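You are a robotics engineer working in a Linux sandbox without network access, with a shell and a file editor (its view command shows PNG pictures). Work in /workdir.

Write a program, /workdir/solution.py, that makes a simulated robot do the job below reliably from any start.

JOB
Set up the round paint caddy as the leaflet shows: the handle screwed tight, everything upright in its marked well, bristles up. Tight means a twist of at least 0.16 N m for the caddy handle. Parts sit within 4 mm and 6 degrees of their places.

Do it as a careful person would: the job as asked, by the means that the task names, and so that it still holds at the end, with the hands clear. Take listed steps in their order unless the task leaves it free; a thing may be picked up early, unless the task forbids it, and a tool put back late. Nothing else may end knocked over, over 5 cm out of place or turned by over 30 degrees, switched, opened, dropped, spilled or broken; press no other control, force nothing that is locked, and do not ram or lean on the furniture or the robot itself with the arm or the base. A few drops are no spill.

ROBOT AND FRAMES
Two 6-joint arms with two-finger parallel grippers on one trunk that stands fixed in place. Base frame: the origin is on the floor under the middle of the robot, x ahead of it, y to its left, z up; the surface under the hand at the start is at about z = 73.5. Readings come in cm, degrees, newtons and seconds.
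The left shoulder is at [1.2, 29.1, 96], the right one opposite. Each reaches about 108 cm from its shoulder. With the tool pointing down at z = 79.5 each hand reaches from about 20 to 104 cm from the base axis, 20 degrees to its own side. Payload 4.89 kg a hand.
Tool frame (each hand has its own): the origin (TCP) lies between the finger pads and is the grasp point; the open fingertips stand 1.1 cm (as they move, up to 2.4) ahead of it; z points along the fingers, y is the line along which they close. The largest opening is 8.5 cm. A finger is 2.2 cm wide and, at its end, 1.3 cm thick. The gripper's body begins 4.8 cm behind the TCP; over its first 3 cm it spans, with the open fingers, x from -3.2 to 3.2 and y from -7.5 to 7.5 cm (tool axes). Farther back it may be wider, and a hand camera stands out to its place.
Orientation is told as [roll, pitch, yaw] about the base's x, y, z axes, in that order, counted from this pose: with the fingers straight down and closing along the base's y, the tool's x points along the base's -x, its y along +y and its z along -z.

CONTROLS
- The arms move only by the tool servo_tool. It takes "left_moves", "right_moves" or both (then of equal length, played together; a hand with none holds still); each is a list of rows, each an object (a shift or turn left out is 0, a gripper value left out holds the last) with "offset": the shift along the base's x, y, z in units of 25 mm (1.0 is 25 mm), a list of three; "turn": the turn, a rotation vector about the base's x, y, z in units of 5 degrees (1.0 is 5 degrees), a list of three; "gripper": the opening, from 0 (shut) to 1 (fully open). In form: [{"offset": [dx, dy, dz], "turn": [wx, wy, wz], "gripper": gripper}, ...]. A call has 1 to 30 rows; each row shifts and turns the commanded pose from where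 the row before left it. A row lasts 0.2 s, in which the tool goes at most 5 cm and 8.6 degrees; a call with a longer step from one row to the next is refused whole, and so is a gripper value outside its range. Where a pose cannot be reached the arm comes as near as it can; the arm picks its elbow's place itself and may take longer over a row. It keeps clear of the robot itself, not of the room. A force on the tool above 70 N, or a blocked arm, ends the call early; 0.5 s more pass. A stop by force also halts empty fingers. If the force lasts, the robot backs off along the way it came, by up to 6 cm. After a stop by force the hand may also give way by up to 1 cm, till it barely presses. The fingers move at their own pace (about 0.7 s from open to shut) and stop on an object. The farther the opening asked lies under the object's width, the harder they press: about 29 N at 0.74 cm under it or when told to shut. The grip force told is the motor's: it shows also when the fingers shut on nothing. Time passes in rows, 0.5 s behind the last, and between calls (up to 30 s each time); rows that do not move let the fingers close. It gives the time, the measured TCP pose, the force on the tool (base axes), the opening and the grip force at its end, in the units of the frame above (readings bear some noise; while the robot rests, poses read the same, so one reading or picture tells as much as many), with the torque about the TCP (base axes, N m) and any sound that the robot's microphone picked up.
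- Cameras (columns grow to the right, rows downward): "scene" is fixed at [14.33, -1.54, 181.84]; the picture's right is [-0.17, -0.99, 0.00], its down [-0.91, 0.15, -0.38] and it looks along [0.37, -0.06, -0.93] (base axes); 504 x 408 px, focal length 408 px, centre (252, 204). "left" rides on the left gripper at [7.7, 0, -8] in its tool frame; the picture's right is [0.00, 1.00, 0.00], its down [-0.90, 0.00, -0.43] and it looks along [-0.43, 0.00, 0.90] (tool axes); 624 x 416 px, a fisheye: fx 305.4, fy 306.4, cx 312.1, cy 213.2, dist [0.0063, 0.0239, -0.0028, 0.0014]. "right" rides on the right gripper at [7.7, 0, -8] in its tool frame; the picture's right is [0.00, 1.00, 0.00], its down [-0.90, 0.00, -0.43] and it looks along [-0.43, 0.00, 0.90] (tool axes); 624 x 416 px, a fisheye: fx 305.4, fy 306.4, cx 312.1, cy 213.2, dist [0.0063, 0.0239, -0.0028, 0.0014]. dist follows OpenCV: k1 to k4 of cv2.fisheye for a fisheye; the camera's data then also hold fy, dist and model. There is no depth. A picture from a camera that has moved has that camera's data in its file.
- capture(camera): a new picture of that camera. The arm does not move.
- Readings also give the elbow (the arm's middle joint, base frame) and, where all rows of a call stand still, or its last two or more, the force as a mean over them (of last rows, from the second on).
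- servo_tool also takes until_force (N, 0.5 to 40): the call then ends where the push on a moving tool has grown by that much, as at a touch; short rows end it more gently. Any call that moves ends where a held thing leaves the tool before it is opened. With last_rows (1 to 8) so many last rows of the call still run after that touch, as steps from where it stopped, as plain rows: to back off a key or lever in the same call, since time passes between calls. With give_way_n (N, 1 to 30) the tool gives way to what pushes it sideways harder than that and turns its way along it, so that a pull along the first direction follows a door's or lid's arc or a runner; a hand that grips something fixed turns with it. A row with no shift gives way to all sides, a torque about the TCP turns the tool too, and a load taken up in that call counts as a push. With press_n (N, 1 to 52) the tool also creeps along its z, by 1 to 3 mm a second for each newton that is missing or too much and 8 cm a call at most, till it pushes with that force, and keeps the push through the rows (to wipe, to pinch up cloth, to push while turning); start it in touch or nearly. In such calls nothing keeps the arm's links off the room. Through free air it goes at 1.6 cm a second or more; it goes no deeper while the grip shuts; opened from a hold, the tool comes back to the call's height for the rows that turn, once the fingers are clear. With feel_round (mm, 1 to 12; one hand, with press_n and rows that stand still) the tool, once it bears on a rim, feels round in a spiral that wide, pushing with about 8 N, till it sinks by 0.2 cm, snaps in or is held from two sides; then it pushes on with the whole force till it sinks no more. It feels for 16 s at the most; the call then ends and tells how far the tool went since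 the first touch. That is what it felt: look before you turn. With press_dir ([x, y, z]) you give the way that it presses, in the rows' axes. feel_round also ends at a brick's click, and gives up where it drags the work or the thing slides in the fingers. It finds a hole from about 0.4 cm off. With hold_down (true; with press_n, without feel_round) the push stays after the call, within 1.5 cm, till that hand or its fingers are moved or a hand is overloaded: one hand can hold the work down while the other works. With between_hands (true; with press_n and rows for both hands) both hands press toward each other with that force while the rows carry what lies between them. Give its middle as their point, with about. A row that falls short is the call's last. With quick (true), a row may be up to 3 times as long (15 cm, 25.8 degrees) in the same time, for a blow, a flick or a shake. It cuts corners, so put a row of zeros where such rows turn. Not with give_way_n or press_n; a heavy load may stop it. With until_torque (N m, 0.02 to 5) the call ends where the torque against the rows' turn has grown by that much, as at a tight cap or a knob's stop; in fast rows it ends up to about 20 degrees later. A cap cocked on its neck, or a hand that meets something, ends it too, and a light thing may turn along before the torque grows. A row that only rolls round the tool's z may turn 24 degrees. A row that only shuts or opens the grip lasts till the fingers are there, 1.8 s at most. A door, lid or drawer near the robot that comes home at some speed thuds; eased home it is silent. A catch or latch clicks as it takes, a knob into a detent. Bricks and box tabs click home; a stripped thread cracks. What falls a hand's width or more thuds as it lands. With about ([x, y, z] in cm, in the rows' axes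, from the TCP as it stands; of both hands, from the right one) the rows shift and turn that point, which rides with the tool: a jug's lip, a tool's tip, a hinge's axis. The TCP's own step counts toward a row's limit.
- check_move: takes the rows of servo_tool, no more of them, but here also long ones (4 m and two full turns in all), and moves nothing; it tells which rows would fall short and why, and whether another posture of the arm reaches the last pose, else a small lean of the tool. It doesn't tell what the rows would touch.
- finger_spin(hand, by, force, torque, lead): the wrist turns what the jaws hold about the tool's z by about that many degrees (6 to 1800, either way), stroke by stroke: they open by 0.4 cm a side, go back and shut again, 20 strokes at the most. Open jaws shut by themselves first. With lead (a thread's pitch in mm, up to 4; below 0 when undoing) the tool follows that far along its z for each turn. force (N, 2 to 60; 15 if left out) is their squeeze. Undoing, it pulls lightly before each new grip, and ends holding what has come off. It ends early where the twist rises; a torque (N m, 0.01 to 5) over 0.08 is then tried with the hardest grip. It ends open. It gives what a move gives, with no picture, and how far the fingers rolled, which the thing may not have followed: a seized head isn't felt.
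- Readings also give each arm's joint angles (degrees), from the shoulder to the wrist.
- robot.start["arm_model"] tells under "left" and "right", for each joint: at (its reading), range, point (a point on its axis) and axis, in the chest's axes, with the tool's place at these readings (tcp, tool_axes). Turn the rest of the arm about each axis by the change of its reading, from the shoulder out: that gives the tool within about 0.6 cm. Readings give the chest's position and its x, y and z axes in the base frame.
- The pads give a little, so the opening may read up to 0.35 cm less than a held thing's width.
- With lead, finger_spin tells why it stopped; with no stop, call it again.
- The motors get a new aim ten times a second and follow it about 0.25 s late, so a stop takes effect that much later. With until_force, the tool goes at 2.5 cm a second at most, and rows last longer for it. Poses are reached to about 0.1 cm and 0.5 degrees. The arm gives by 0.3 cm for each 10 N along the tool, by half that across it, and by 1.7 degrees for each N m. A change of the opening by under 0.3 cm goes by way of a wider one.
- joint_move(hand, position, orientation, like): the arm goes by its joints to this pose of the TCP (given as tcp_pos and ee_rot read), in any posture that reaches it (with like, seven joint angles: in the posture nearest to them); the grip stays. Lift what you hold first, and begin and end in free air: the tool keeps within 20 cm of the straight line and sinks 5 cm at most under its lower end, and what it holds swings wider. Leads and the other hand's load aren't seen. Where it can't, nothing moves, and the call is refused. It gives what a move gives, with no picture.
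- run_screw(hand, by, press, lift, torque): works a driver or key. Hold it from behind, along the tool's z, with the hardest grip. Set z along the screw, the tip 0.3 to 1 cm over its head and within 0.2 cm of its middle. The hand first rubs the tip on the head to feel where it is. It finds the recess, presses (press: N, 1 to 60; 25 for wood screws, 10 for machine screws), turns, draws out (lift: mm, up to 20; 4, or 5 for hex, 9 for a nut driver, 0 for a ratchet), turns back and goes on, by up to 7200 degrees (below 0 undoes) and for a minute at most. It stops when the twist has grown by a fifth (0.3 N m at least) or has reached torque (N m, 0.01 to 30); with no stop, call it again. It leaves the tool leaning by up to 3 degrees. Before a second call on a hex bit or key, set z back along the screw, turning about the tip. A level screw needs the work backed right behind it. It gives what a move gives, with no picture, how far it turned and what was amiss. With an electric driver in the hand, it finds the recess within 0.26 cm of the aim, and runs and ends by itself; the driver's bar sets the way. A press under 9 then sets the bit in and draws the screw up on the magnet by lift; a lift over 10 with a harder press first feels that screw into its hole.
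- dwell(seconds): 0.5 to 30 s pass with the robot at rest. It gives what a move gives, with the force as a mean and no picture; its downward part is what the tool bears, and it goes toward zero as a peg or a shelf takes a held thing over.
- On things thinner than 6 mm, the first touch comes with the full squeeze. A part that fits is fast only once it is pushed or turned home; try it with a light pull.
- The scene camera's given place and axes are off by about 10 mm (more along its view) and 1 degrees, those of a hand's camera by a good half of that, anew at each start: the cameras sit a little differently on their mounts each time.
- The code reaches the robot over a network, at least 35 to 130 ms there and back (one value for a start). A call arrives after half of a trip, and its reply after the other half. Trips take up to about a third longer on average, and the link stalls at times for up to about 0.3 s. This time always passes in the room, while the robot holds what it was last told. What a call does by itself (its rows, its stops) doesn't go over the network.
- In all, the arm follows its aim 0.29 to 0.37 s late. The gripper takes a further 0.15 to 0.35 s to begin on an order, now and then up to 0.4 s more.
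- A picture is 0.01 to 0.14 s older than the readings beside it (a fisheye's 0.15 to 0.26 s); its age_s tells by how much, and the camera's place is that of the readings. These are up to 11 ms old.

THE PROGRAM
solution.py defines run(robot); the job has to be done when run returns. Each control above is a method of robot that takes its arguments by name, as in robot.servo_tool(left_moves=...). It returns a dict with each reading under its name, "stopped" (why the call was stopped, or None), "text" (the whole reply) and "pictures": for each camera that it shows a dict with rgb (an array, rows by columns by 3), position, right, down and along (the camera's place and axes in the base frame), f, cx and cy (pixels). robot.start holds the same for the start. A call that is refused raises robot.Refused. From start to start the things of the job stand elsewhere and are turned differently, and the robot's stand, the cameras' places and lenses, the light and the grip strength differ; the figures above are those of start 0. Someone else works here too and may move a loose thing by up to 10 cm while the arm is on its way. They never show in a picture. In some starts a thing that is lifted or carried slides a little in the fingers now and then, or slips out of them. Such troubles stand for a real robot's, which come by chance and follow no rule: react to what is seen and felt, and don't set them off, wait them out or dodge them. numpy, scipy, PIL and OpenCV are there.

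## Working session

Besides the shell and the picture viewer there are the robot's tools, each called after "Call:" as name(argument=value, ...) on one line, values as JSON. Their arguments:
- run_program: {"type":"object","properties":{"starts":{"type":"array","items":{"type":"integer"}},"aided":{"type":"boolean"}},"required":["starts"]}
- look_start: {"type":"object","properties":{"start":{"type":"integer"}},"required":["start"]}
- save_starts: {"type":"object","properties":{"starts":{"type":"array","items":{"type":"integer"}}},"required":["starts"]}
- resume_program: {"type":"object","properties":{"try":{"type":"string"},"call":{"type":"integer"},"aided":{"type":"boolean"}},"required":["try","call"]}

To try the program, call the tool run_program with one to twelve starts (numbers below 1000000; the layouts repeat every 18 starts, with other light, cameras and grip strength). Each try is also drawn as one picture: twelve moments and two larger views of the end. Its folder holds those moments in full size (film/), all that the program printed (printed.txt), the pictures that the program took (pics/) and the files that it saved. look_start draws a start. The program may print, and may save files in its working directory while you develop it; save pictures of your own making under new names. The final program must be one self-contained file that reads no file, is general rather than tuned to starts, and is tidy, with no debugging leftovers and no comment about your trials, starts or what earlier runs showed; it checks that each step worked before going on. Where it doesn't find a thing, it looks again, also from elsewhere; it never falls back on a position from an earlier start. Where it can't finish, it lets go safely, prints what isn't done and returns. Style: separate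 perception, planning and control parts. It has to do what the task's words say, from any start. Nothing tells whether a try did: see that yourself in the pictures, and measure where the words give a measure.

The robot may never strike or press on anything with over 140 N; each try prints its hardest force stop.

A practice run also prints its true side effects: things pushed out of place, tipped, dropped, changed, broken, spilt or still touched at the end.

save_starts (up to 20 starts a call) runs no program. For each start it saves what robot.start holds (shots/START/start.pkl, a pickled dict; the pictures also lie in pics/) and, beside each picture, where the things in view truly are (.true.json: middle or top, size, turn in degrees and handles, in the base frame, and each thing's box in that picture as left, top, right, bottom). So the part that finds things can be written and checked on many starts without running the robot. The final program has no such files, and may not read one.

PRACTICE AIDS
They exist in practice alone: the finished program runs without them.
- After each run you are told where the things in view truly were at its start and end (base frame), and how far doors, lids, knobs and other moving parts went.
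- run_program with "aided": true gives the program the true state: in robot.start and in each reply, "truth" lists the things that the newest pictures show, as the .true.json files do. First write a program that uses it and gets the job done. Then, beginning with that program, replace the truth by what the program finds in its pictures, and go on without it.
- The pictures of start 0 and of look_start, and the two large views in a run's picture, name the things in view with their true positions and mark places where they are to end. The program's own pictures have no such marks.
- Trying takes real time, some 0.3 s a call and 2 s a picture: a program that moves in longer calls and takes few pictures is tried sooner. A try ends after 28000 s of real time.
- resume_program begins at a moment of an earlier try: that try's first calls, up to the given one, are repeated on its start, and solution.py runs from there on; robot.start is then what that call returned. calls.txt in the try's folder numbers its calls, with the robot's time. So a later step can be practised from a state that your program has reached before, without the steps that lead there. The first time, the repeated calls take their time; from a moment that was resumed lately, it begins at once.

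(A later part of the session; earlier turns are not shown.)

```bash
cd /workdir && ls runs/011_start1 runs/011_start0 | head -20; cut -c1-230 runs/011_start1/log.txt; tail -5 runs/011_start1/calls.txt | cut -c1-300; cat runs/011_start1/printed.txt
```

```text
runs/011_start0:
log.txt
pics
printed.txt
solution.py

runs/011_start1:
calls.txt
film
film.png
log.txt
pics
printed.txt
solution.py
[23]  caddy v0,1,2,3,4,5,6 [69.92 10.14] -92.20 share 0.99
[42]  caddy v0,1,2,3,4,5,6,7,8,9,10,11,12 [69.92 10.17] -92.20 share 1.00
[42]  find_missing v0,1,2,3,4,5,6,7,8,9,10,11,12 missing [] {}
[42]  recheck v0,1,2,3,4,5,6,7,8,9,10,11,12 missing []
[42] PLAN caddy handle right lean 0 cost 0.5  t 64.5 cpu 31
[45]  recheck v13 missing ['gold glitter'] [ 64.76 -14.79  79.1 ] moved [0.08 0.04 0.  ] q 0.51 TRUE [64.8, -14.9, 79.1] tilt 0 yaw 82.0
[53]  grip r [ 64.72 -14.75  83.86] [-0.5  0.  15.3] F[0.4 0.6 0. ] o3.56 width 3.52 err [0.03 0.05 0.04]
[55]   held v14 (0.25, 0.25, 2.0) foot [ 0.02  0.   10.32] d [ 0.05  0.   -0.04] swing -0.3 share 0.56 px 1.1 mid [ 64.76 -14.78  79.1 ] [ 64.68 -14.8   79.14] TRUE [64.7, -14.8, 79.1] tilt 1 yaw 82.0
[59]  caddy v15 [69.91 10.17] -92.22 share 1.00
[59]   held v15 (0.25, 0.25, 2.0) foot [ 0.12  0.   10.32] d [ 0.09 -0.   -0.01] swing 0.6 share 0.71 px 1.2 mid [70.02 10.07 87.08] [69.99 10.05 87.08] TRUE [70.1, 10.1, 87.1] tilt 1 yaw 95.0
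[64]   stop servo_tool stopped in row 11 (right hand): the force on the tool changed by as mu [] r [69.94 10.24 89.44] [-0.2  0.3 27.7] F[ 0.4 -0.5 -1.8] o3.56 
[64]  lower left 1.18 err [0.02 0.02 1.18] r [69.94 10.24 89.44] [-0.2  0.3 27.7] F[ 0.4 -0.5 -1.8] o3.56
[68]  caddy v16 [69.92 10.18] -92.20 share 1.00
[68]   held v16 (0.25, 0.25, 2.0) foot [ 0.11  0.   10.33] d [0.08 0.   0.  ] swing 0.5 share 0.70 px 1.1 mid [69.76 10.23 87.06] [69.74 10.21 87.05] TRUE [69.8, 10.2, 87.0] tilt 0 yaw 95.0
[71]   stop servo_tool stopped in row 16 (right hand): the force on the tool changed by as mu [] r [69.97 10.12 88.74] [ 0.1 -0.4 28.2] F[ 2.1 -0.3 -1.5] o3.56 
[72]   stop servo_tool stopped in row 5 (right hand): the force on the tool changed by as muc [] r [69.98 10.12 88.74] [ 0.1 -0.4 28.1] F[ 1.2 -0.5 -0.8] o3.56 
[72]  lower left 0.48 err [0.14 0.   0.48] r [69.98 10.12 88.74] [ 0.1 -0.4 28.1] F[ 1.2 -0.5 -0.8] o3.56
[73]   stop finger_spin None [] r [69.97 10.14 88.54] [  -0.3    0.  -121.3] F[-0.5  0.3  0.1] o5.33 ingers rolled: 1050.0
strokes: 7
[74]   stop finger_spin the twist at the wrist rose to the torque asked for [] r [69.95 10.14 88.51] [ 0.2 -0.2 28.3] F[-0.3  1.2 -0.1] o5.24 ingers rolled: 381.0
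strokes: 5
stopped: the twist at the wrist rose to the torque asked for
[77]  seat caddy handle v17 [0.07 0.   0.44] [69.92 10.18 83.5 ] TRUE [70.0, 10.1, 83.5] tilt 0 yaw 104.0
[77] PLAN mixing beaker left lean 0 cost 0.6  t 262.1 cpu 37
[81]  recheck v18 missing ['mixing beaker', 'gold glitter'] [65.19 57.63 76.3 ] moved [0. 0. 0.] q 0.00 TRUE [68.3, 51.5, 76.3] tilt 0 yaw -168.0
[81] >>> Trying again: the mixing beaker is no longer where it was.
[93]  recheck v19,20,21,22 missing ['mixing beaker', 'gold glitter']
[93]  find_missing v19,20,21,22 missing ['gold glitter'] {'mixing beaker': ([68.1, 51.5, 76.3], np.float64(1.0))}
[93] PLAN mixing beaker left lean 0 cost 1.4  t 292.6 cpu 51
[96]  recheck v23 missing ['mixing beaker', 'gold glitter'] [68.14 51.52 76.3 ] moved [0. 0. 0.] q 0.24 TRUE [68.3, 51.5, 76.3] tilt 0 yaw -168.0
[96] >>> Trying again: the mixing beaker is no longer where it was.
[108]  recheck v24,25,26,27 missing ['gold glitter']
[108]  find_missing v24,25,26,27 missing ['gold glitter'] {}
[108] PLAN mixing beaker left lean 0 cost 1.3  t 332.6 cpu 60
[111]  recheck v28 missing ['gold glitter'] [68.19 51.65 76.3 ] moved [-0.02  0.11  0.  ] q 0.37 TRUE [68.3, 51.5, 76.3] tilt 0 yaw -168.0
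[117]  grip l [68.12 51.64 79.24] [-0.2 -0.2 45.2] F[ 0.1 -0.4  0. ] o4.97 width 4.94 err [ 0.06  0.05 -0.04]
[119]   held v29 (0.25, 0.25, 2.0) foot [-0.04  0.    5.74] d [-0.  0. -0.] swing -0.0 share 0.00 px 0.0 mid [68.17 51.68 76.3 ] [68.17 51.68 76.3 ] TRUE [68.1, 51.7, 76.3] tilt 0 yaw -169.0
[124]  caddy v30 [69.9  10.15] -92.14 share 0.99
[124]   held v30 (0.25, 0.25, 2.0) foot [0.17 0.   5.76] d [0.2  0.   0.02] swing 0.6 share 0.78 px 3.9 mid [75.91  2.86 82.86] [75.74  2.88 82.84] TRUE [75.8, 2.9, 82.9] tilt 0 yaw 141.0
[124] SHOW_LOAD
[130]   held v32,31 LOCATE foot [ 0.05 -0.    5.81] d [ 0.09 -0.    0.07] swing 0.1 share 0.78 px 3.0 mid [59.28 30.08 90.86] [59.19 30.08 90.79] TRUE [59.2, 30.1, 90.9] tilt 0 yaw 146.0
[130]   held v32 (0.25, 0.25, 2.0) foot [ 0.1  -0.    5.79] d [ 0.05 -0.   -0.02] swing 0.3 share 0.91 px 0.6 mid [59.19 30.08 90.79] [59.16 30.08 90.81] TRUE [59.2, 30.1, 90.9] tilt 0 yaw 146.0
[134]  caddy v33 [69.87 10.14] -92.16 share 0.99
[134]   held v33 (0.25, 0.25, 2.0) foot [ 0.19 -0.    5.76] d [ 0.08  0.   -0.02] swing 0.3 share 0.80 px 1.2 mid [75.93  2.87 82.82] [75.86  2.88 82.85] TRUE [76.0, 2.9, 82.9] tilt 0 yaw 141.0
[139]  lower left 0.00 err [-0.03 -0.11  0.  ] l [75.87  2.82 80.51] [-0.1 -0.4 -5. ] F[-0.4  0.7 -0.6] o4.97
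[143]  seat mixing beaker v34 [0.07 0.   0.11] [75.89  2.93 77.5 ] TRUE [76.0, 2.9, 77.5] tilt 0 yaw 141.0
[152]  seat mixing beaker v35,36,37 [0.1  0.   0.33] [75.89  2.93 77.5 ] TRUE [76.0, 2.9, 77.5] tilt 0 yaw 141.0
[152] PLAN flake pot left lean 0 cost 0.6  t 433.8 cpu 68
[155]  recheck v38 missing ['pearl metallic', 'gold glitter'] [68.51 32.08 76.8 ] moved [-0.07  0.08  0.  ] q 0.61 TRUE [68.6, 32.1, 76.8] tilt 0 yaw -98.0
[165]  grip l [68.44 32.1  79.24] [ 0.  -0.1 -0.2] F[ 0.1 -0.5  0.6] o4.34 width 4.40 err [0.07 0.02 0.06]
[167]   held v39 (0.25, 0.25, 2.0) foot [-0.03  0.    5.76] d [0.03 0.   0.02] swing 0.5 share 0.70 px 0.7 mid [68.51 32.1  76.8 ] [68.51 32.1  76.78] TRUE [68.6, 32.1, 76.8] tilt 0 yaw -99.0
[172]  caddy v40 [69.9  10.14] -92.13 share 0.99
[172]   held v40 (0.25, 0.25, 2.0) foot [0.04 0.   5.74] d [ 0.08  0.   -0.03] swing 0.7 share 0.66 px 1.0 mid [70.4   0.69 83.37] [70.37  0.7  83.39] TRUE [70.5, 0.7, 83.4] tilt 0 yaw -111.0
[177]  lower left 0.10 err [-0.04 -0.08  0.1 ] l [70.24  0.7  80.54] [  0.   -0.3 -12.5] F[ 0.3  0.1 -1.3] o4.34
[181]  seat flake pot v41 [0.04 0.   0.31] [70.37  0.76 78.  ] TRUE [70.4, 0.6, 78.0] tilt 0 yaw -111.0
[181] PLAN base coat jar left lean 0 cost 0.6  t 486.4 cpu 74
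[184]  recheck v42 missing ['pearl metallic', 'gold glitter'] [ 57.88 -11.14  77.2 ] moved [-0.   -0.06  0.  ] q 0.43 TRUE [57.9, -11.2, 77.2] tilt 0 yaw 10.0
[192]  grip l [ 57.87 -11.12  79.2 ] [ -0.3  -0.4 -30.1] F[-0.2 -0.1  0.7] o5.58 width 5.64 err [ 0.02  0.01 -0.  ]
[194]   held v43 (0.25, 0.25, 2.0) foot [0.01 0.   5.7 ] d [-0.01  0.   -0.  ] swing -1.2 share 0.55 px 2.8 mid [ 57.88 -11.14  77.2 ] [ 57.82 -11.1   77.2 ] TRUE [57.9, -11.2, 77.2] tilt 0 yaw 10.0
[199]  caddy v44 [69.87 10.14] -92.23 share 0.99
[199]   held v44 (0.25, 0.25, 2.0) foot [ 0.1  -0.    5.69] d [ 0.08 -0.   -0.01] swing -0.2 share 0.77 px 2.1 mid [71.37 19.3  83.83] [71.28 19.27 83.84] TRUE [71.5, 19.3, 83.8] tilt 0 yaw 60.0
[201]  lower left 0.02 err [0.13 0.07 0.02] l [71.64 19.46 80.42] [-0.1 -0.5 19.4] F[-0.4 -0.8 -2.9] o5.58
[205]  seat base coat jar v45 [0.08 0.   0.54] [71.54 19.39 78.4 ] TRUE [71.7, 19.5, 78.4] tilt 0 yaw 60.0
[217]  recheck v46,47,48,49 missing ['pearl metallic', 'gold glitter']
[217]  find_missing v46,47,48,49 missing ['pearl metallic', 'gold glitter'] {}
[230]  recheck v50,51,52,53 missing ['pearl metallic']
[230]  find_missing v50,51,52,53 missing ['pearl metallic'] {}
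[230] PLAN gold glitter left lean 0 cost 0.5  t 584.8 cpu 98
[234]  recheck v54 missing ['pearl metallic'] [ 58.93 -21.49  79.3 ] moved [0.04 0.04 0.  ] q 0.29 TRUE [59.0, -21.6, 79.3] tilt 0 yaw -149.0
[242]  grip l [ 58.9  -21.51  80.74] [  0.   -0.3 -45.1] F[-0.2  0.1 -0.5] o3.4 width 3.36 err [ 0.01 -0.03  0.06]
[244]   held v55 (0.25, 0.25, 2.0) foot [ 0.07 -0.    7.2 ] d [ 0.05 -0.   -0.04] swing -1.3 share 0.64 px 4.1 mid [ 58.91 -21.51  79.3 ] [ 58.78 -21.38  79.34] TRUE [58.9, -21.5, 79.3] tilt 0 yaw -149.0
[249]  caddy v56 [69.9  10.17] -92.10 share 0.99
[249]   held v56 (0.25, 0.25, 2.0) foot [ 0.19 -0.    7.16] d [ 0.12 -0.   -0.04] swing 0.6 share 0.80 px 1.6 mid [61.9  15.35 86.03] [61.84 15.37 86.07] TRUE [62.1, 15.3, 86.0] tilt 0 yaw -122.0
[252]   stop servo_tool stopped in row 21 (left hand): the force on the tool changed by as muc [] l [61.99 15.32 83.28] [ -0.1  -0.4 -18.4] F[-0.1 -0.9  0. ] o3.4 
[253]  lower left -0.03 err [-0.01  0.   -0.03] l [62.01 15.32 81.91] [ -0.1  -0.3 -18.4] F[0.2 0.6 0.2] o3.4
[257]  seat gold glitter v57 [0.13 0.   0.29] [62.03 15.3  80.5 ] TRUE [62.0, 15.3, 80.5] tilt 0 yaw -122.0
[257] PLAN silver glitter left lean 0 cost 0.6  t 646.5 cpu 103
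[260]  recheck v58 missing ['pearl metallic'] [57.39 33.5  79.3 ] moved [-0.02 -0.16  0.  ] q 0.52 TRUE [57.5, 33.5, 79.3] tilt 0 yaw 127.0
[267]  grip l [57.32 33.6  80.76] [ 0.  -0.1 44.9] F[-0.9 -0.1  1.2] o3.42 width 3.36 err [-0.02  0.12  0.04]
[269]   held v59 (0.25, 0.25, 2.0) foot [-0.01 -0.    7.33] d [-0.04 -0.    0.07] swing -0.6 share 0.55 px 3.4 mid [57.3  33.58 79.3 ] [57.29 33.57 79.23] TRUE [57.4, 33.7, 79.3] tilt 0 yaw 126.0
[273]  caddy v60 [69.87 10.15] -92.19 share 0.99
[273]   held v60 (0.25, 0.25, 2.0) foot [ 0.17 -0.    7.19] d [ 0.18 -0.   -0.14] swing 0.0 share 0.71 px 1.8 mid [65.8  18.57 85.8 ] [65.64 18.49 85.93] TRUE [65.9, 18.6, 85.9] tilt 0 yaw 107.0
[276]   stop servo_tool stopped in row 18 (left hand): the force on the tool changed by as muc [] l [65.84 18.71 84.1 ] [-0.1  0.3 25.8] F[-0.2 -0.8 -1. ] o3.42 
[277]   stop servo_tool stopped in row 10 (left hand): the force on the tool changed by as muc [] l [65.8  18.74 83.15] [-0.5  0.4 25.8] F[-0.2 -0.5 -0.3] o3.42 
[278]   stop servo_tool stopped in row 10 (left hand): the force on the tool changed by as muc [] l [65.84 18.66 82.03] [ 0.1  0.1 25.8] F[ 0.2 -1.1 -0.4] o3.42 
[278]  lower left 0.07 err [0.01 0.04 0.07] l [65.84 18.66 82.03] [ 0.1  0.1 25.8] F[ 0.2 -1.1 -0.4] o3.42
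[282]  seat silver glitter v61 [0.03 0.   0.49] [65.78 18.61 80.5 ] TRUE [65.9, 18.7, 80.5] tilt 0 yaw 107.0
[294]  recheck v62,63,64,65 missing ['pearl metallic']
[294]  find_missing v62,63,64,65 missing ['pearl metallic'] {}
[307]  recheck v66,67,68,69 missing ['pearl metallic']
[307]  find_missing v66,67,68,69 missing ['pearl metallic'] {}
[320]  recheck v70,71,72,73 missing []
[320]  find_missing v70,71,72,73 missing [] {}
[320] PLAN pearl metallic left lean 0 cost 0.5  t 779.5 cpu 132
[323]  recheck v74 missing [] [57.44 41.19 78.6 ] moved [-0.    0.02  0.  ] q 0.57 TRUE [57.5, 41.2, 78.6] tilt 0 yaw -107.0
[329]  grip l [57.49 41.13 80.83] [-0.4 -0.2 14.6] F[ 0.   1.3 -0.4] o3.44 width 3.36 err [-0.03 -0.07 -0.03]
327 807.3 s servo_tool
328 811.5 s servo_tool
329 813.7 s servo_tool
330 815.2 s dwell
331 815.3 s capture
Trying again: the mixing beaker is no longer where it was.
Trying again: the mixing beaker is no longer where it was.
```

View /workdir/runs/011_start1/film.png

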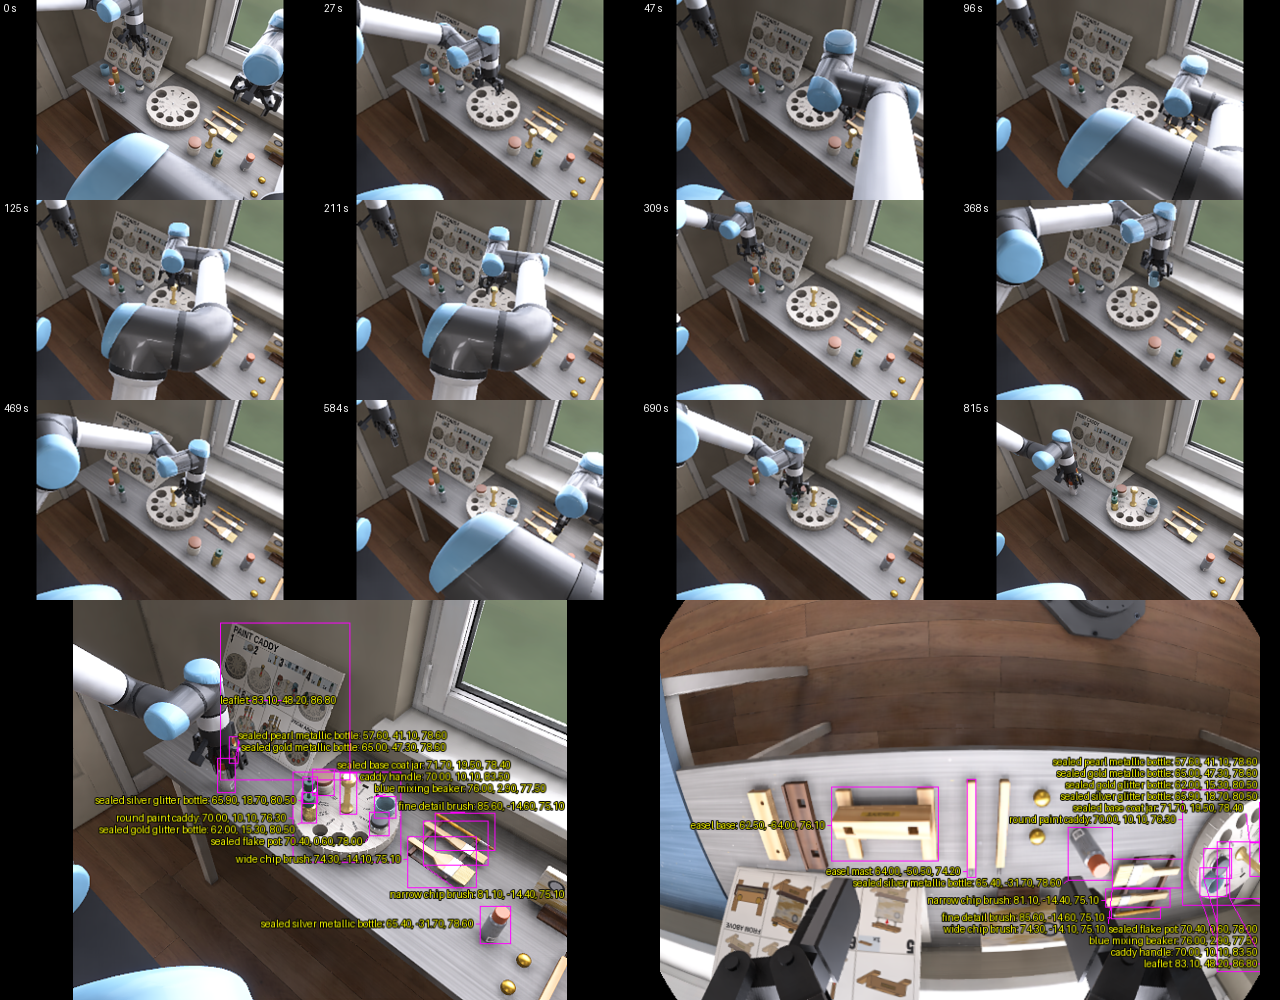

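```bash
cd /workdir && ls && wc -l src/*.py dev.py && cat build.sh && ls runs | tail -5 && ls runs/011_start0 runs/011_start1 | head -40
```

```text
__pycache__
ba.pkl
ba.py
build.sh
corners.pkl
dev.py
exp1.py
exp2.py
exp3.py
exp4.py
lay.py
lib0.py
mont.py
off.py
pics
runs
shots
solution.py
src
start0
t.py
t2.py
t3.py
tp.py
v
vz.py
   315 src/p0_base.py
   240 src/p1a_views.py
    44 src/p1b_table.py
   244 src/p1c_parts.py
   224 src/p1d_scene.py
   158 src/p2a_arm.py
   278 src/p2b_plans.py
   107 src/p3a_robot.py
   278 src/p3b_skills.py
   135 src/p4_job.py
    68 dev.py
  2091 total
#!/bin/bash
cd /workdir; if [ "$1" = dev ]; then cat src/p*.py dev.py $2 > solution.py; else cat src/p*.py > solution.py; fi; python3 -m py_compile solution.py && wc -l solution.py
010_start121
010_start123
010_start124
011_start0
011_start1
runs/011_start0:
log.txt
pics
printed.txt
solution.py

runs/011_start1:
calls.txt
film
film.png
log.txt
pics
printed.txt
solution.py
```

```bash
cd /workdir && cat src/p0_base.py src/p1a_views.py
```

```text
"""Sets up the round paint caddy as its leaflet shows.

Lengths are in cm, angles in degrees, forces in N; places are in the robot's base frame.
Parts of this file: geometry, dimensions, perception, planning, control, the job.
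"""
from dataclasses import dataclass
from functools import cached_property, lru_cache
from itertools import product

import cv2
import numpy as np
from scipy import ndimage
from scipy.optimize import least_squares, linear_sum_assignment
from scipy.spatial.transform import Rotation


# ======================================================================================
# Geometry
# ======================================================================================

X, Y, Z = np.eye(3)
FINGERS_DOWN = np.diag([-1.0, 1.0, -1.0])
HANDS = ("left", "right")
SIDE = {"left": 1.0, "right": -1.0}
OTHER = {"left": "right", "right": "left"}


class Trouble(Exception):
    """A step did not work."""


def length(v):
    return np.sqrt((v * v).sum(axis=-1))


def unit(v):
    return v / (length(v)[..., None] + 1e-12)


def cross(a, b):
    return a[..., [1, 2, 0]] * b[..., [2, 0, 1]] - a[..., [2, 0, 1]] * b[..., [1, 2, 0]]


def heading(angle):
    """The level unit vector(s) at an angle from the x axis."""
    a = np.radians(angle)
    return np.stack([np.cos(a), np.sin(a), np.zeros_like(a)], axis=-1)


def bearing(v):
    return float(np.degrees(np.arctan2(v[1], v[0])))


def wrapped(angle):
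    return (angle + 180.0) % 360.0 - 180.0


def angle_between(a, b):
    return float(np.degrees(np.arccos(np.clip(unit(a) @ unit(b), -1.0, 1.0))))


def turn(rotation_vector):
    return cv2.Rodrigues(np.radians(np.asarray(rotation_vector, float)))[0]


def turn_vector(matrix):
    return Rotation.from_matrix(matrix).as_rotvec(degrees=True)


def turn_onto(a, b):
    """The shortest rotation that takes direction a to direction b."""
    return turn(unit(cross(a, b)) * angle_between(a, b))


def axes_from(z, y):
    """Axes with this z, and a y as near to the given one as can be."""
    z = unit(z)
    x = unit(cross(y, z))
    return np.column_stack([x, cross(z, x), z])


def tool_axes(yaw, lean=0.0):
    """Fingers down; with a lean above 0 the wrist leans to the camera's side."""
    return turn(Z * yaw) @ turn(-Y * lean) @ FINGERS_DOWN


class Pose:
    """A place and axes. pose @ pose composes; pose @ points maps points out of the frame."""

    def __init__(self, place=(0.0, 0.0, 0.0), axes=None):
        self.place = np.array(place, float)
        self.axes = np.eye(3) if axes is None else np.array(axes, float)

    x = property(lambda self: self.axes[:, 0])
    y = property(lambda self: self.axes[:, 1])
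    z = property(lambda self: self.axes[:, 2])

    def __matmul__(self, other):
        if isinstance(other, Pose):
            return Pose(self @ other.place, self.axes @ other.axes)
        return np.asarray(other, float) @ self.axes.T + self.place

    def inverse(self):
        return Pose(-self.place @ self.axes, self.axes.T)

    def shifted(self, shift):
        return Pose(self.place + shift, self.axes)

    def at_height(self, z):
        return self.shifted(Z * (z - self.place[2]))

    def drawn_back(self, distance):
        return self.shifted(-distance * self.z)

    def spun(self, angle):
        return Pose(self.place, self.axes @ turn(Z * angle))


def same_pose(a, b):
    return length(a.place - b.place) < 0.05 and np.abs(a.axes - b.axes).max() < 0.002


@dataclass
class Solid:
    """A box with these half sizes or, if round, a cylinder along the z of its pose."""
    pose: Pose
    half: tuple
    round: bool = False

    def distance(self, points):
        q = np.abs((points - self.pose.place) @ self.pose.axes)
        if self.round:
            q = np.stack([np.hypot(q[..., 0], q[..., 1]), q[..., 2]], axis=-1) - self.half[1:]
        else:
            q = q - self.half
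        return length(np.maximum(q, 0.0)) + np.minimum(q.max(axis=-1), 0.0)

    @cached_property
    def bounds(self):
        reach = np.abs(self.pose.axes) @ self.half
        return np.array([self.pose.place - reach, self.pose.place + reach])

    def surface(self, step):
        """Points on the surface, about a step apart."""
        ticks = [np.linspace(-h, h, int(np.ceil(2 * h / step)) + 1) for h in self.half]
        if self.round:
            ring = heading(np.linspace(0, 360, max(6, int(6.3 * self.half[0] / step)), endpoint=False)) * self.half[0]
            ends = [ring * share + Z * z for share in (0.0, 0.5) for z in (-self.half[2], self.half[2])]
            return self.pose @ np.unique(np.vstack([ring + Z * z for z in ticks[2]] + ends), axis=0)
        grid = np.stack(np.meshgrid(*ticks), axis=-1).reshape(-1, 3)
        return self.pose @ grid[np.isclose(np.abs(grid), self.half).any(axis=1)]

    def moved(self, pose):
        return Solid(pose @ self.pose, self.half, self.round)


def box(low, high):
    low, high = np.array(low, float), np.array(high, float)
    return Solid(Pose((low + high) / 2), tuple(np.abs(high - low) / 2))


def rod(start, end, radius):
    start, end = np.array(start, float), np.array(end, float)
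    along = end - start
    axes = axes_from(along, np.eye(3)[np.argmin(np.abs(along))])
    return Solid(Pose((start + end) / 2, axes), (radius, radius, length(along) / 2), True)


# ======================================================================================
# Dimensions of the kit, the workplace and the robot
# ======================================================================================

TABLE_Z = 73.5
CADDY_RADIUS, CADDY_HEIGHT, STUD_HEIGHT = 13.2, 4.4, 1.3
CADDY_TOP = TABLE_Z + CADDY_HEIGHT
WELL_CIRCLE = 9.4
WELL_DEPTH = 3.2
SLOT_HALF = (0.44, 0.84)            # along the caddy's radius, and across it
REST_HEIGHT, RAILS = 1.2, (2.8, 11.9)      # the rails' places along the brushes on them


@dataclass(frozen=True)
class Part:
    """A part of the kit. Its frame has the origin in its foot and z up along it as it stands;
    a flat brush is wide along its y."""
    name: str
    kind: str
    well_angle: float               # where its well lies on the caddy; None for the stud
    well_radius: float              # None for a slot
    profile: tuple                  # (half width, z, colour of the band that ends there), from the foot up

    height = property(lambda self: self.profile[-1][1])
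    radius = property(lambda self: max(ring[0] for ring in self.profile))
    flat = property(lambda self: self.kind.endswith("chip brush"))
    is_brush = property(lambda self: self.kind.endswith("brush"))

    def half_width(self, z):
        return np.interp(z, [ring[1] for ring in self.profile], [ring[0] for ring in self.profile])

    def half_depth(self, z):
        return np.minimum(self.half_width(z), BRUSH_HALF_THICK) if self.flat else self.half_width(z)

    def colour_at(self, z):
        return next(colour for _, top, colour in self.profile if top >= z)

    @lru_cache(maxsize=None)
    def solids(self):
        bands = [(max(a[0], b[0]), a[1], b[1]) for a, b in zip(self.profile, self.profile[1:]) if b[1] > a[1]]
        merged = bands[:1]
        for r, low, high in bands[1:]:
            if abs(r - merged[-1][0]) < 0.3 or merged[-1][2] - merged[-1][1] < 0.4:
                merged[-1] = (max(r, merged[-1][0]), merged[-1][1], high)
            else:
                merged.append((r, low, high))
        if self.flat:
            return [box((-BRUSH_HALF_THICK, -r, low), (BRUSH_HALF_THICK, r, high)) for r, low, high in merged]
        return [rod(Z * low, Z * high, r) for r, low, high in merged]


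def bands(colour, *rings):
    return tuple((half_width, z, colour) for half_width, z in rings)


def metallic(colour):
    return (bands(colour, (1.55, 0.0), (1.68, 0.2), (1.68, 7.2), (1.35, 7.8))
            + bands("orange", (1.36, 10.1), (1.28, 10.2)))


def glitter(colour):
    return (bands(colour, (1.55, 0.0), (1.68, 0.2), (1.68, 7.4), (1.36, 8.0))
            + bands("green", (1.36, 10.1), (1.3, 10.2), (0.45, 10.21), (0.22, 11.6)))


def chip_brush(half_width):
    return (bands("wood", (0.7, 0.0), (0.8, 0.2), (0.8, 7.4), (half_width, 9.9), (half_width, 10.9))
            + bands("steel", (half_width, 13.3)) + bands("wood", (half_width, 16.8)))


BRUSH_HALF_THICK = 0.42
HANDLE = Part("caddy handle", "handle", None, None,
              bands("brass", (1.62, 0.0), (1.66, 0.5), (0.8, 1.8), (0.73, 8.0), (1.76, 9.2), (1.76, 10.5), (1.2, 11.2)))
VESSELS = (
    Part("mixing beaker", "beaker", 42.0, 2.55, bands("blue", (2.3, 0.0), (2.42, 0.25), (2.47, 5.3), (2.35, 5.6))),
    Part("flake pot", "pot", 5.0, 2.28, bands("silver", (2.05, 0.0), (2.18, 0.3), (2.18, 2.5))
         + bands("pearl", (2.2, 4.5), (2.06, 5.2)) + bands("black", (2.06, 6.5), (1.98, 6.6))),
    Part("base coat jar", "jar", 172.0, 2.88, bands("pearl", (2.62, 0.0), (2.82, 0.35), (2.82, 5.2), (2.68, 6.0))
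         + bands("clay", (2.68, 7.3), (2.6, 7.4))),
    Part("gold glitter", "glitter", 239.0, 1.81, glitter("gold")),
    Part("silver glitter", "glitter", 208.0, 1.81, glitter("silver")),
    Part("pearl metallic", "metallic", 332.0, 1.81, metallic("pearl")),
    Part("gold metallic", "metallic", 301.0, 1.81, metallic("gold")),
    Part("silver metallic", "metallic", 270.0, 1.81, metallic("silver")),
)
BRUSHES = (
    Part("wide brush", "wide chip brush", 133.0, None, chip_brush(2.55)),
    Part("narrow brush", "narrow chip brush", 99.0, None, chip_brush(1.3)),
    Part("fine brush", "round brush", 74.0, 0.45, bands("amber", (0.28, 0.0), (0.4, 1.5), (0.4, 12.7))
         + bands("steel", (0.3, 15.0)) + bands("amber", (0.25, 15.8), (0.05, 16.8))),
)
PARTS = (HANDLE,) + VESSELS + BRUSHES    # in the order of the leaflet's steps
TALLEST_VESSEL = max(part.height for part in VESSELS)


def seat_of(part):
    """The pose in which a part sits, in the caddy's frame (origin in the middle of its top)."""
    if part is HANDLE:
        return Pose()
    return Pose(heading(part.well_angle) * WELL_CIRCLE - Z * WELL_DEPTH, turn(Z * part.well_angle))


def furniture(corner):
    """The fixed surroundings, given the table's front left corner."""
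    lean = turn(Y * 30.0)
    leaflet = Solid(Pose(np.array([23.1, -23.6, 0.0]) + lean @ (1.0, 0.0, 15.5), lean), (1.0, 22.5, 15.5))
    return [solid.moved(corner) for solid in (
        box((0.0, 0.0, -4.0), (46.0, -200.0, 0.0)),                 # table
        box((45.5, 30.0, 0.0), (60.0, -200.0, 120.0)),              # wall
        box((38.8, -43.0, 11.6), (50.0, -200.0, 14.5)),             # window sill
        leaflet,
        box((28.1, -104.6, 0.0), (30.1, -120.2, 12.0)),             # framed picture
        box((25.4, -108.2, 0.0), (32.8, -116.6, 3.2)),              # its holder
        box((5.0, -109.0, 0.0), (24.0, -135.0, 2.0)),               # easel parts
        box((23.0, -124.0, 0.0), (46.0, -175.0, 27.0)),             # easel leaflet
    )]


FULL_OPENING = 8.5
CAMERA_IN_TOOL = Pose((7.7, 0.0, -8.0), axes_from(np.array([-0.43, 0.0, 0.9]), np.array([-0.9, 0.0, -0.43])))
BASE_AXIS = np.array([6.0, 42.0, 96.0])     # of the left arm, at the shoulder's height
UPPER_ARM, FOREARM, WRIST_OFFSET, WRIST_LINK, TOOL_LENGTH = 42.5, 39.2, 13.4, 10.0, 24.2


def fingertip_reach(opening):
    """How far the fingertips stand ahead of the TCP; they advance as the hand shuts."""
    return 1.1 + 0.94 * (np.sqrt(5.715 ** 2 - (opening / 2 - 0.5) ** 2) - 4.31)


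def finger_solids(opening):
    tip, inner = fingertip_reach(opening), opening / 2
    return [solid for s in (-1, 1) for solid in (
        box((-1.1, s * inner, tip - 3.8), (1.1, s * (inner + 1.3), tip)),
        box((-1.4, s * inner, tip - 6.0), (1.4, s * (inner + 2.0), tip - 3.0)),
        box((-1.95, s * 0.9, -6.5), (1.95, s * (inner + 1.0), tip - 4.6)),
        box((-1.4, s * inner, -6.5), (1.4, s * (inner + 3.2), tip - 4.4)))]


def hand_solids(opening):
    """The gripper with its camera, in the tool's frame."""
    knuckles = max(6.4, opening / 2 + 3.3)
    return finger_solids(opening) + [
        box((-3.2, -3.7, -7.8), (3.2, 3.7, -4.8)),
        box((-1.6, -knuckles, -9.6), (1.6, knuckles, -4.8)),
        rod(-7.8 * Z, -TOOL_LENGTH * Z, 4.2),
        box((3.0, -1.2, -13.5), (8.0, 1.2, -9.5)),
        box((-2.3, -2.3, -3.6), (2.3, 2.3, 0.2)).moved(CAMERA_IN_TOOL)]


# ======================================================================================
# Perception: pictures
# ======================================================================================

COLOURS = {                         # hue, its spread, least saturation, least brightness
    "orange": (-22.0, 24.0, 0.17, -2.0),
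    "clay": (-25.0, 24.0, 0.10, -2.0),
    "green": (188.0, 22.0, 0.10, -2.0),
    "blue": (150.0, 16.0, 0.15, -2.0),
    "brass": (-74.0, 18.0, 0.14, -1.0),
    "gold": (-76.0, 16.0, 0.22, -2.0),
    "amber": (-70.0, 14.0, 0.30, -1.0),
    "wood": (-76.0, 26.0, 0.07, -0.2),
}


def ramp(value, low, high):
    return np.clip((value - low) / (high - low), 0.0, 1.0)


def colour_match(colour, logarithms):
    """How well colours (logarithms, 0 for the table top) match a named one, from 0 to 1."""
    red, blue = logarithms[..., 0] - logarithms[..., 1], logarithms[..., 2] - logarithms[..., 1]
    saturation, brightness = np.hypot(red, blue), logarithms.mean(axis=-1)
    if colour not in COLOURS:
        dark = ramp(brightness, -0.2, -0.55)
        return ramp(saturation, 0.3, 0.2) * {"black": dark, "silver": 1.0}.get(colour, 1.0 - dark)
    hue, spread, least_saturation, least_brightness = COLOURS[colour]
    off_hue = np.abs(wrapped(np.degrees(np.arctan2(blue, red)) - hue))
    match = ramp(off_hue, spread + 8.0, spread - 4.0) * ramp(saturation / least_saturation, 0.6, 1.3)
    if colour == "wood":                # pale wood may be overexposed
        match = np.maximum(match, ramp(brightness, 0.15, 0.3) * ramp(saturation, 0.2, 0.1))
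    return match * ramp(brightness, least_brightness - 0.2, least_brightness + 0.1)


class View:
    """A hand camera's picture. `mount` is the hand's shared estimate of how its camera really sits."""

    def __init__(self, picture, hand, tool, opening, mount, other_hand=()):
        self.hand, self.tool, self.opening, self.mount, self.other_hand = hand, tool, opening, mount, other_hand
        self.rgb = np.asarray(picture["rgb"], np.float32)
        self.nominal = Pose(picture["position"], np.column_stack([picture[k] for k in ("right", "down", "along")]))
        self.focal = np.array([picture["f"], picture["fy"]])
        self.centre = np.array([picture["cx"], picture["cy"]])
        self.distortion = np.asarray(picture["dist"])
        self.clear = self.unblocked()
        self.balance(np.full(3, np.median(self.rgb[self.clear > 0])))

    def balance(self, table_colour):
        self.gain, self.maps = 1.0 / np.maximum(table_colour, 1.0).astype(np.float32), {}

    def camera(self, mount=None):
        mount = self.mount if mount is None else mount
        return self.nominal @ Pose(mount[:3], turn(mount[3:6]))

    def project(self, points, mount=None):
        """The pixels (column, row) at which points are seen."""
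        camera = self.camera(mount)
        q = (np.asarray(points) - camera.place) @ camera.axes
        off_axis = np.sqrt(q[..., 0] ** 2 + q[..., 1] ** 2) + 1e-9
        angle = np.minimum(np.arctan2(off_axis, q[..., 2]), 1.5)
        radius = angle * np.polyval(np.r_[self.distortion[::-1], 1.0], angle * angle)
        return self.centre + self.focal * q[..., :2] * (radius / off_axis)[..., None]

    def unblocked(self):
        """The pixels that show the room, not the fingers or the lens's dark corners."""
        rows, columns = np.indices(self.rgb.shape[:2])
        clear = (np.hypot(columns - self.centre[0], rows - self.centre[1]) < 335).astype(np.uint8)
        for solid in finger_solids(self.opening):
            pixels = self.project(self.tool @ solid.surface(1.0))
            cv2.fillConvexPoly(clear, cv2.convexHull(pixels.astype(np.int32)), 0)
        return cv2.erode(clear, np.ones((7, 7), np.uint8), borderValue=0).astype(np.float32)

    def read(self, image, pixels):
        """An image's values at pixels, given in an array of any shape."""
        flat = pixels.reshape(-1, 2).astype(np.float32)
        block = np.pad(flat, ((0, 256 - len(flat) % 256), (0, 0))).reshape(-1, 256, 2)
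        values = cv2.remap(image, block, None, cv2.INTER_LINEAR)
        return values.reshape((-1,) + image.shape[2:])[:len(flat)].reshape(pixels.shape[:-1] + image.shape[2:])

    def shows(self, pixels):
        return self.read(self.clear, pixels) > 0.99

    def colours(self, pixels):
        """Colours on a scale on which the table top is (1, 1, 1)."""
        return self.read(self.rgb, pixels) * self.gain

    def logarithm(self, blur):
        if ("logarithm", blur) not in self.maps:
            self.maps["logarithm", blur] = np.log(cv2.GaussianBlur(self.rgb, (0, 0), blur) * self.gain + 0.05)
        return self.maps["logarithm", blur]

    def likeness(self, colour, pixels):
        """How well pixels match a named colour, from 0 to 1."""
        if colour not in self.maps:
            self.maps[colour] = colour_match(colour, self.logarithm(0.6)).astype(np.float32)
        return self.read(self.maps[colour], pixels)

    def edginess(self, pixels, normals, blur):
        """How clear an edge with these normals lies at the pixels, from 0 to 1."""
        if blur not in self.maps:
            dx, dy = (cv2.Sobel(self.logarithm(blur), cv2.CV_32F, *order, scale=blur / 8) for order in ((1, 0), (0, 1)))
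            self.maps[blur] = np.dstack([(dx * dx - dy * dy).sum(axis=-1), (2 * dx * dy).sum(axis=-1)])
            self.maps[blur] *= self.clear[..., None]
        doubled = np.stack([normals[..., 0] ** 2 - normals[..., 1] ** 2, 2 * normals[..., 0] * normals[..., 1]], -1)
        strength = np.sqrt(np.maximum((self.read(self.maps[blur], pixels) * doubled).sum(axis=-1), 0.0))
        return strength / (strength + 0.06)


def level_grid(low, high, step, z):
    """Points of a level plane, indexed by x and y."""
    xs, ys = np.meshgrid(np.arange(low[0], high[0], step), np.arange(low[1], high[1], step), indexing="ij")
    return np.stack([xs, ys, np.full_like(xs, z)], axis=-1)


def hidden(view, points, blockers):
    """Which points the camera sees only through, or close past, one of the solids."""
    result, eye = np.zeros(len(points), bool), view.camera().place
    if not blockers:
        return result
    rays = unit(eye - points)
    for solid in blockers:
        to_solid, size = solid.pose.place - points, length(np.array(solid.half)) + 0.4
        near = (length(cross(to_solid, rays)) < size) & ((to_solid * rays).sum(axis=1) > -size)
        if near.any():
            sight = points[near, None] + rays[near, None] * np.arange(0.5, 24.0, 0.7)[:, None]
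            result[near] |= solid.distance(sight).min(axis=1) < 0.3
    return result


def pixel_normals(view, points, outward, tangents):
    """The pixels of points on an outline, and the outline's outward normals in the picture."""
    pixels = view.project(points)
    along = view.project(points + 0.01 * tangents) - pixels
    normals = unit(np.stack([along[:, 1], -along[:, 0]], axis=-1))
    flip = np.sign(((view.project(points + 0.01 * outward) - pixels) * normals).sum(axis=1))
    return pixels, normals * flip[:, None]


def find_edges(view, pixels, normals, reach, rise):
    """Looks along the normals for the strongest edges. `rise` turns colour profiles and their slopes
    into edge strengths. Gives the edges' pixels and strengths (0 where there is none to see)."""
    steps = np.arange(-reach - 2.0, reach + 2.01, 0.25)
    path = pixels[:, None] + steps[None, :, None] * normals[:, None]
    profiles = view.colours(path)
    slopes = 4.0 * ndimage.gaussian_filter1d(profiles, 3.0, axis=1, order=1)
    strength = rise(profiles, slopes) * view.shows(path)
    best = 8 + np.argmax(strength[:, 8:-8], axis=1)
    before, peak, after = (strength[np.arange(len(best)), best + k] for k in (-1, 0, 1))
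    is_peak = (peak >= before) & (peak >= after) & (before > 0) & (after > 0)
    fraction = np.clip(0.5 * (before - after) / np.minimum(before - 2 * peak + after, -1e-9), -0.5, 0.5)
    return pixels + normals * (steps[best] + 0.25 * fraction)[:, None], peak * is_peak


# ======================================================================================
# Perception: the caddy, and the cameras' mounts
# ======================================================================================

def caddy_pose(x, y, yaw, z=CADDY_TOP):
    return Pose((x, y, z), turn(Z * yaw))


def caddy_outline(wells):
    """Points on the caddy's rim and on the rims of these parts' wells, with normals into the wood."""
    ring = heading(np.arange(0, 360, 6.0))
    points, normals = [ring * CADDY_RADIUS], [-ring]
    for part in wells:
        mouth = seat_of(part).at_height(0.0)
        if part.well_radius:
            out = ring[::5 if part.is_brush else 2]
            rim = out * part.well_radius
        else:
            sides = [(X, 0.7 * k * SLOT_HALF[1] * Y + SLOT_HALF[0] * X) for k in np.linspace(-1, 1, 5)]
            sides += [(Y, 0.3 * k * SLOT_HALF[0] * X + SLOT_HALF[1] * Y) for k in (-1, 0, 1)]
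            out, rim = (np.vstack([column, -column]) for column in np.transpose(sides, (1, 0, 2)))
        points.append(mouth @ rim)
        normals.append(out @ mouth.axes.T)
    return np.vstack(points), np.vstack(normals)


def spot_caddy(views, low, high):
    """The caddy's rough pose: its pattern of dark wells in a pale disc is sought in all turns.
    Gives the pose and the match (up to 1)."""
    step, margin = 0.4, 14.4
    grid = level_grid(np.subtract(low, margin), np.add(high, margin), step, CADDY_TOP)
    local = level_grid((-margin, -margin), (margin + 0.1, margin + 0.1), step, 0.0)
    best = (-1.0, None)
    for view in views:
        pixels = view.project(grid)
        grey, seen = view.colours(pixels).mean(axis=-1), view.shows(pixels)
        grey = np.where(seen, grey, np.percentile(grey[seen], 70) if seen.any() else 0.0).astype(np.float32)
        detail = grey - cv2.GaussianBlur(grey, (0, 0), 8.0)
        for yaw in range(0, 360, 5):
            pattern = (length(local) < CADDY_RADIUS) * 0.5 + 0.5
            for part in VESSELS:
                mouth = heading(part.well_angle + yaw) * WELL_CIRCLE
                pattern[length(local - mouth) < part.well_radius] = 0.1
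            pattern = (pattern - cv2.GaussianBlur(pattern, (0, 0), 8.0)).astype(np.float32)
            match = cv2.matchTemplate(detail, pattern, cv2.TM_CCOEFF_NORMED)
            i, j = np.unravel_index(np.argmax(match), match.shape)
            if match[i, j] > best[0]:
                best = (float(match[i, j]), caddy_pose(*(grid[i, j, :2] + margin), yaw))
    return best[1], best[0]


def fit_caddy(views, caddy, wells=PARTS[1:], calibrate=(), reaches=(8, 4, 2, 2), blockers=()):
    """Fits the caddy's outline to the pictures, and with it the mounts of the hands in `calibrate`.
    Gives the pose and the share of the outline in sight that fits to a pixel."""
    outline, into_wood = caddy_outline(wells)
    mounts = {view.hand: view.mount for view in views}
    start = np.r_[caddy.place[:2], bearing(caddy.x)]
    values = np.concatenate([start] + [mounts[hand] for hand in calibrate])
    prior = np.r_[0.01, 0.01, 0.01, np.full(len(values) - 3, 0.3)]
    origin = np.r_[start, np.zeros(len(values) - 3)]

    def mount_of(view, v):
        return v[3 + 6 * calibrate.index(view.hand):][:6] if view.hand in calibrate else view.mount

    def misfit(v):
        points = caddy_pose(*v[:3]) @ outline
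        return np.concatenate([((view.project(points[used], mount_of(view, v)) - edges) * normals).sum(axis=1)
                               for view, used, edges, normals in found] + [(v - origin) * prior])

    for reach in reaches:
        pose, found, in_sight = caddy_pose(*values[:3]), [], 0
        points, outward = pose @ outline, into_wood @ pose.axes.T
        for view in views:
            pixels, normals = pixel_normals(view, points, outward, cross(Z, outward))
            edges, strength = find_edges(view, pixels, normals, reach, lambda _, slopes: slopes.mean(axis=-1))
            visible = view.shows(pixels) & ~hidden(view, points, blockers)
            used = visible & (strength > 0.06)
            found.append((view, used, edges[used], normals[used]))
            in_sight += visible.sum()
        values = least_squares(misfit, values, loss="cauchy", f_scale=0.2 * reach, max_nfev=12).x
        for index, hand in enumerate(calibrate):
            mounts[hand][:] = values[3 + 6 * index:][:6]
    fitting = (np.abs(misfit(values)[:-len(values)]) < 1.0).sum()
    return caddy_pose(*values[:3]), fitting / max(in_sight, 60)
```

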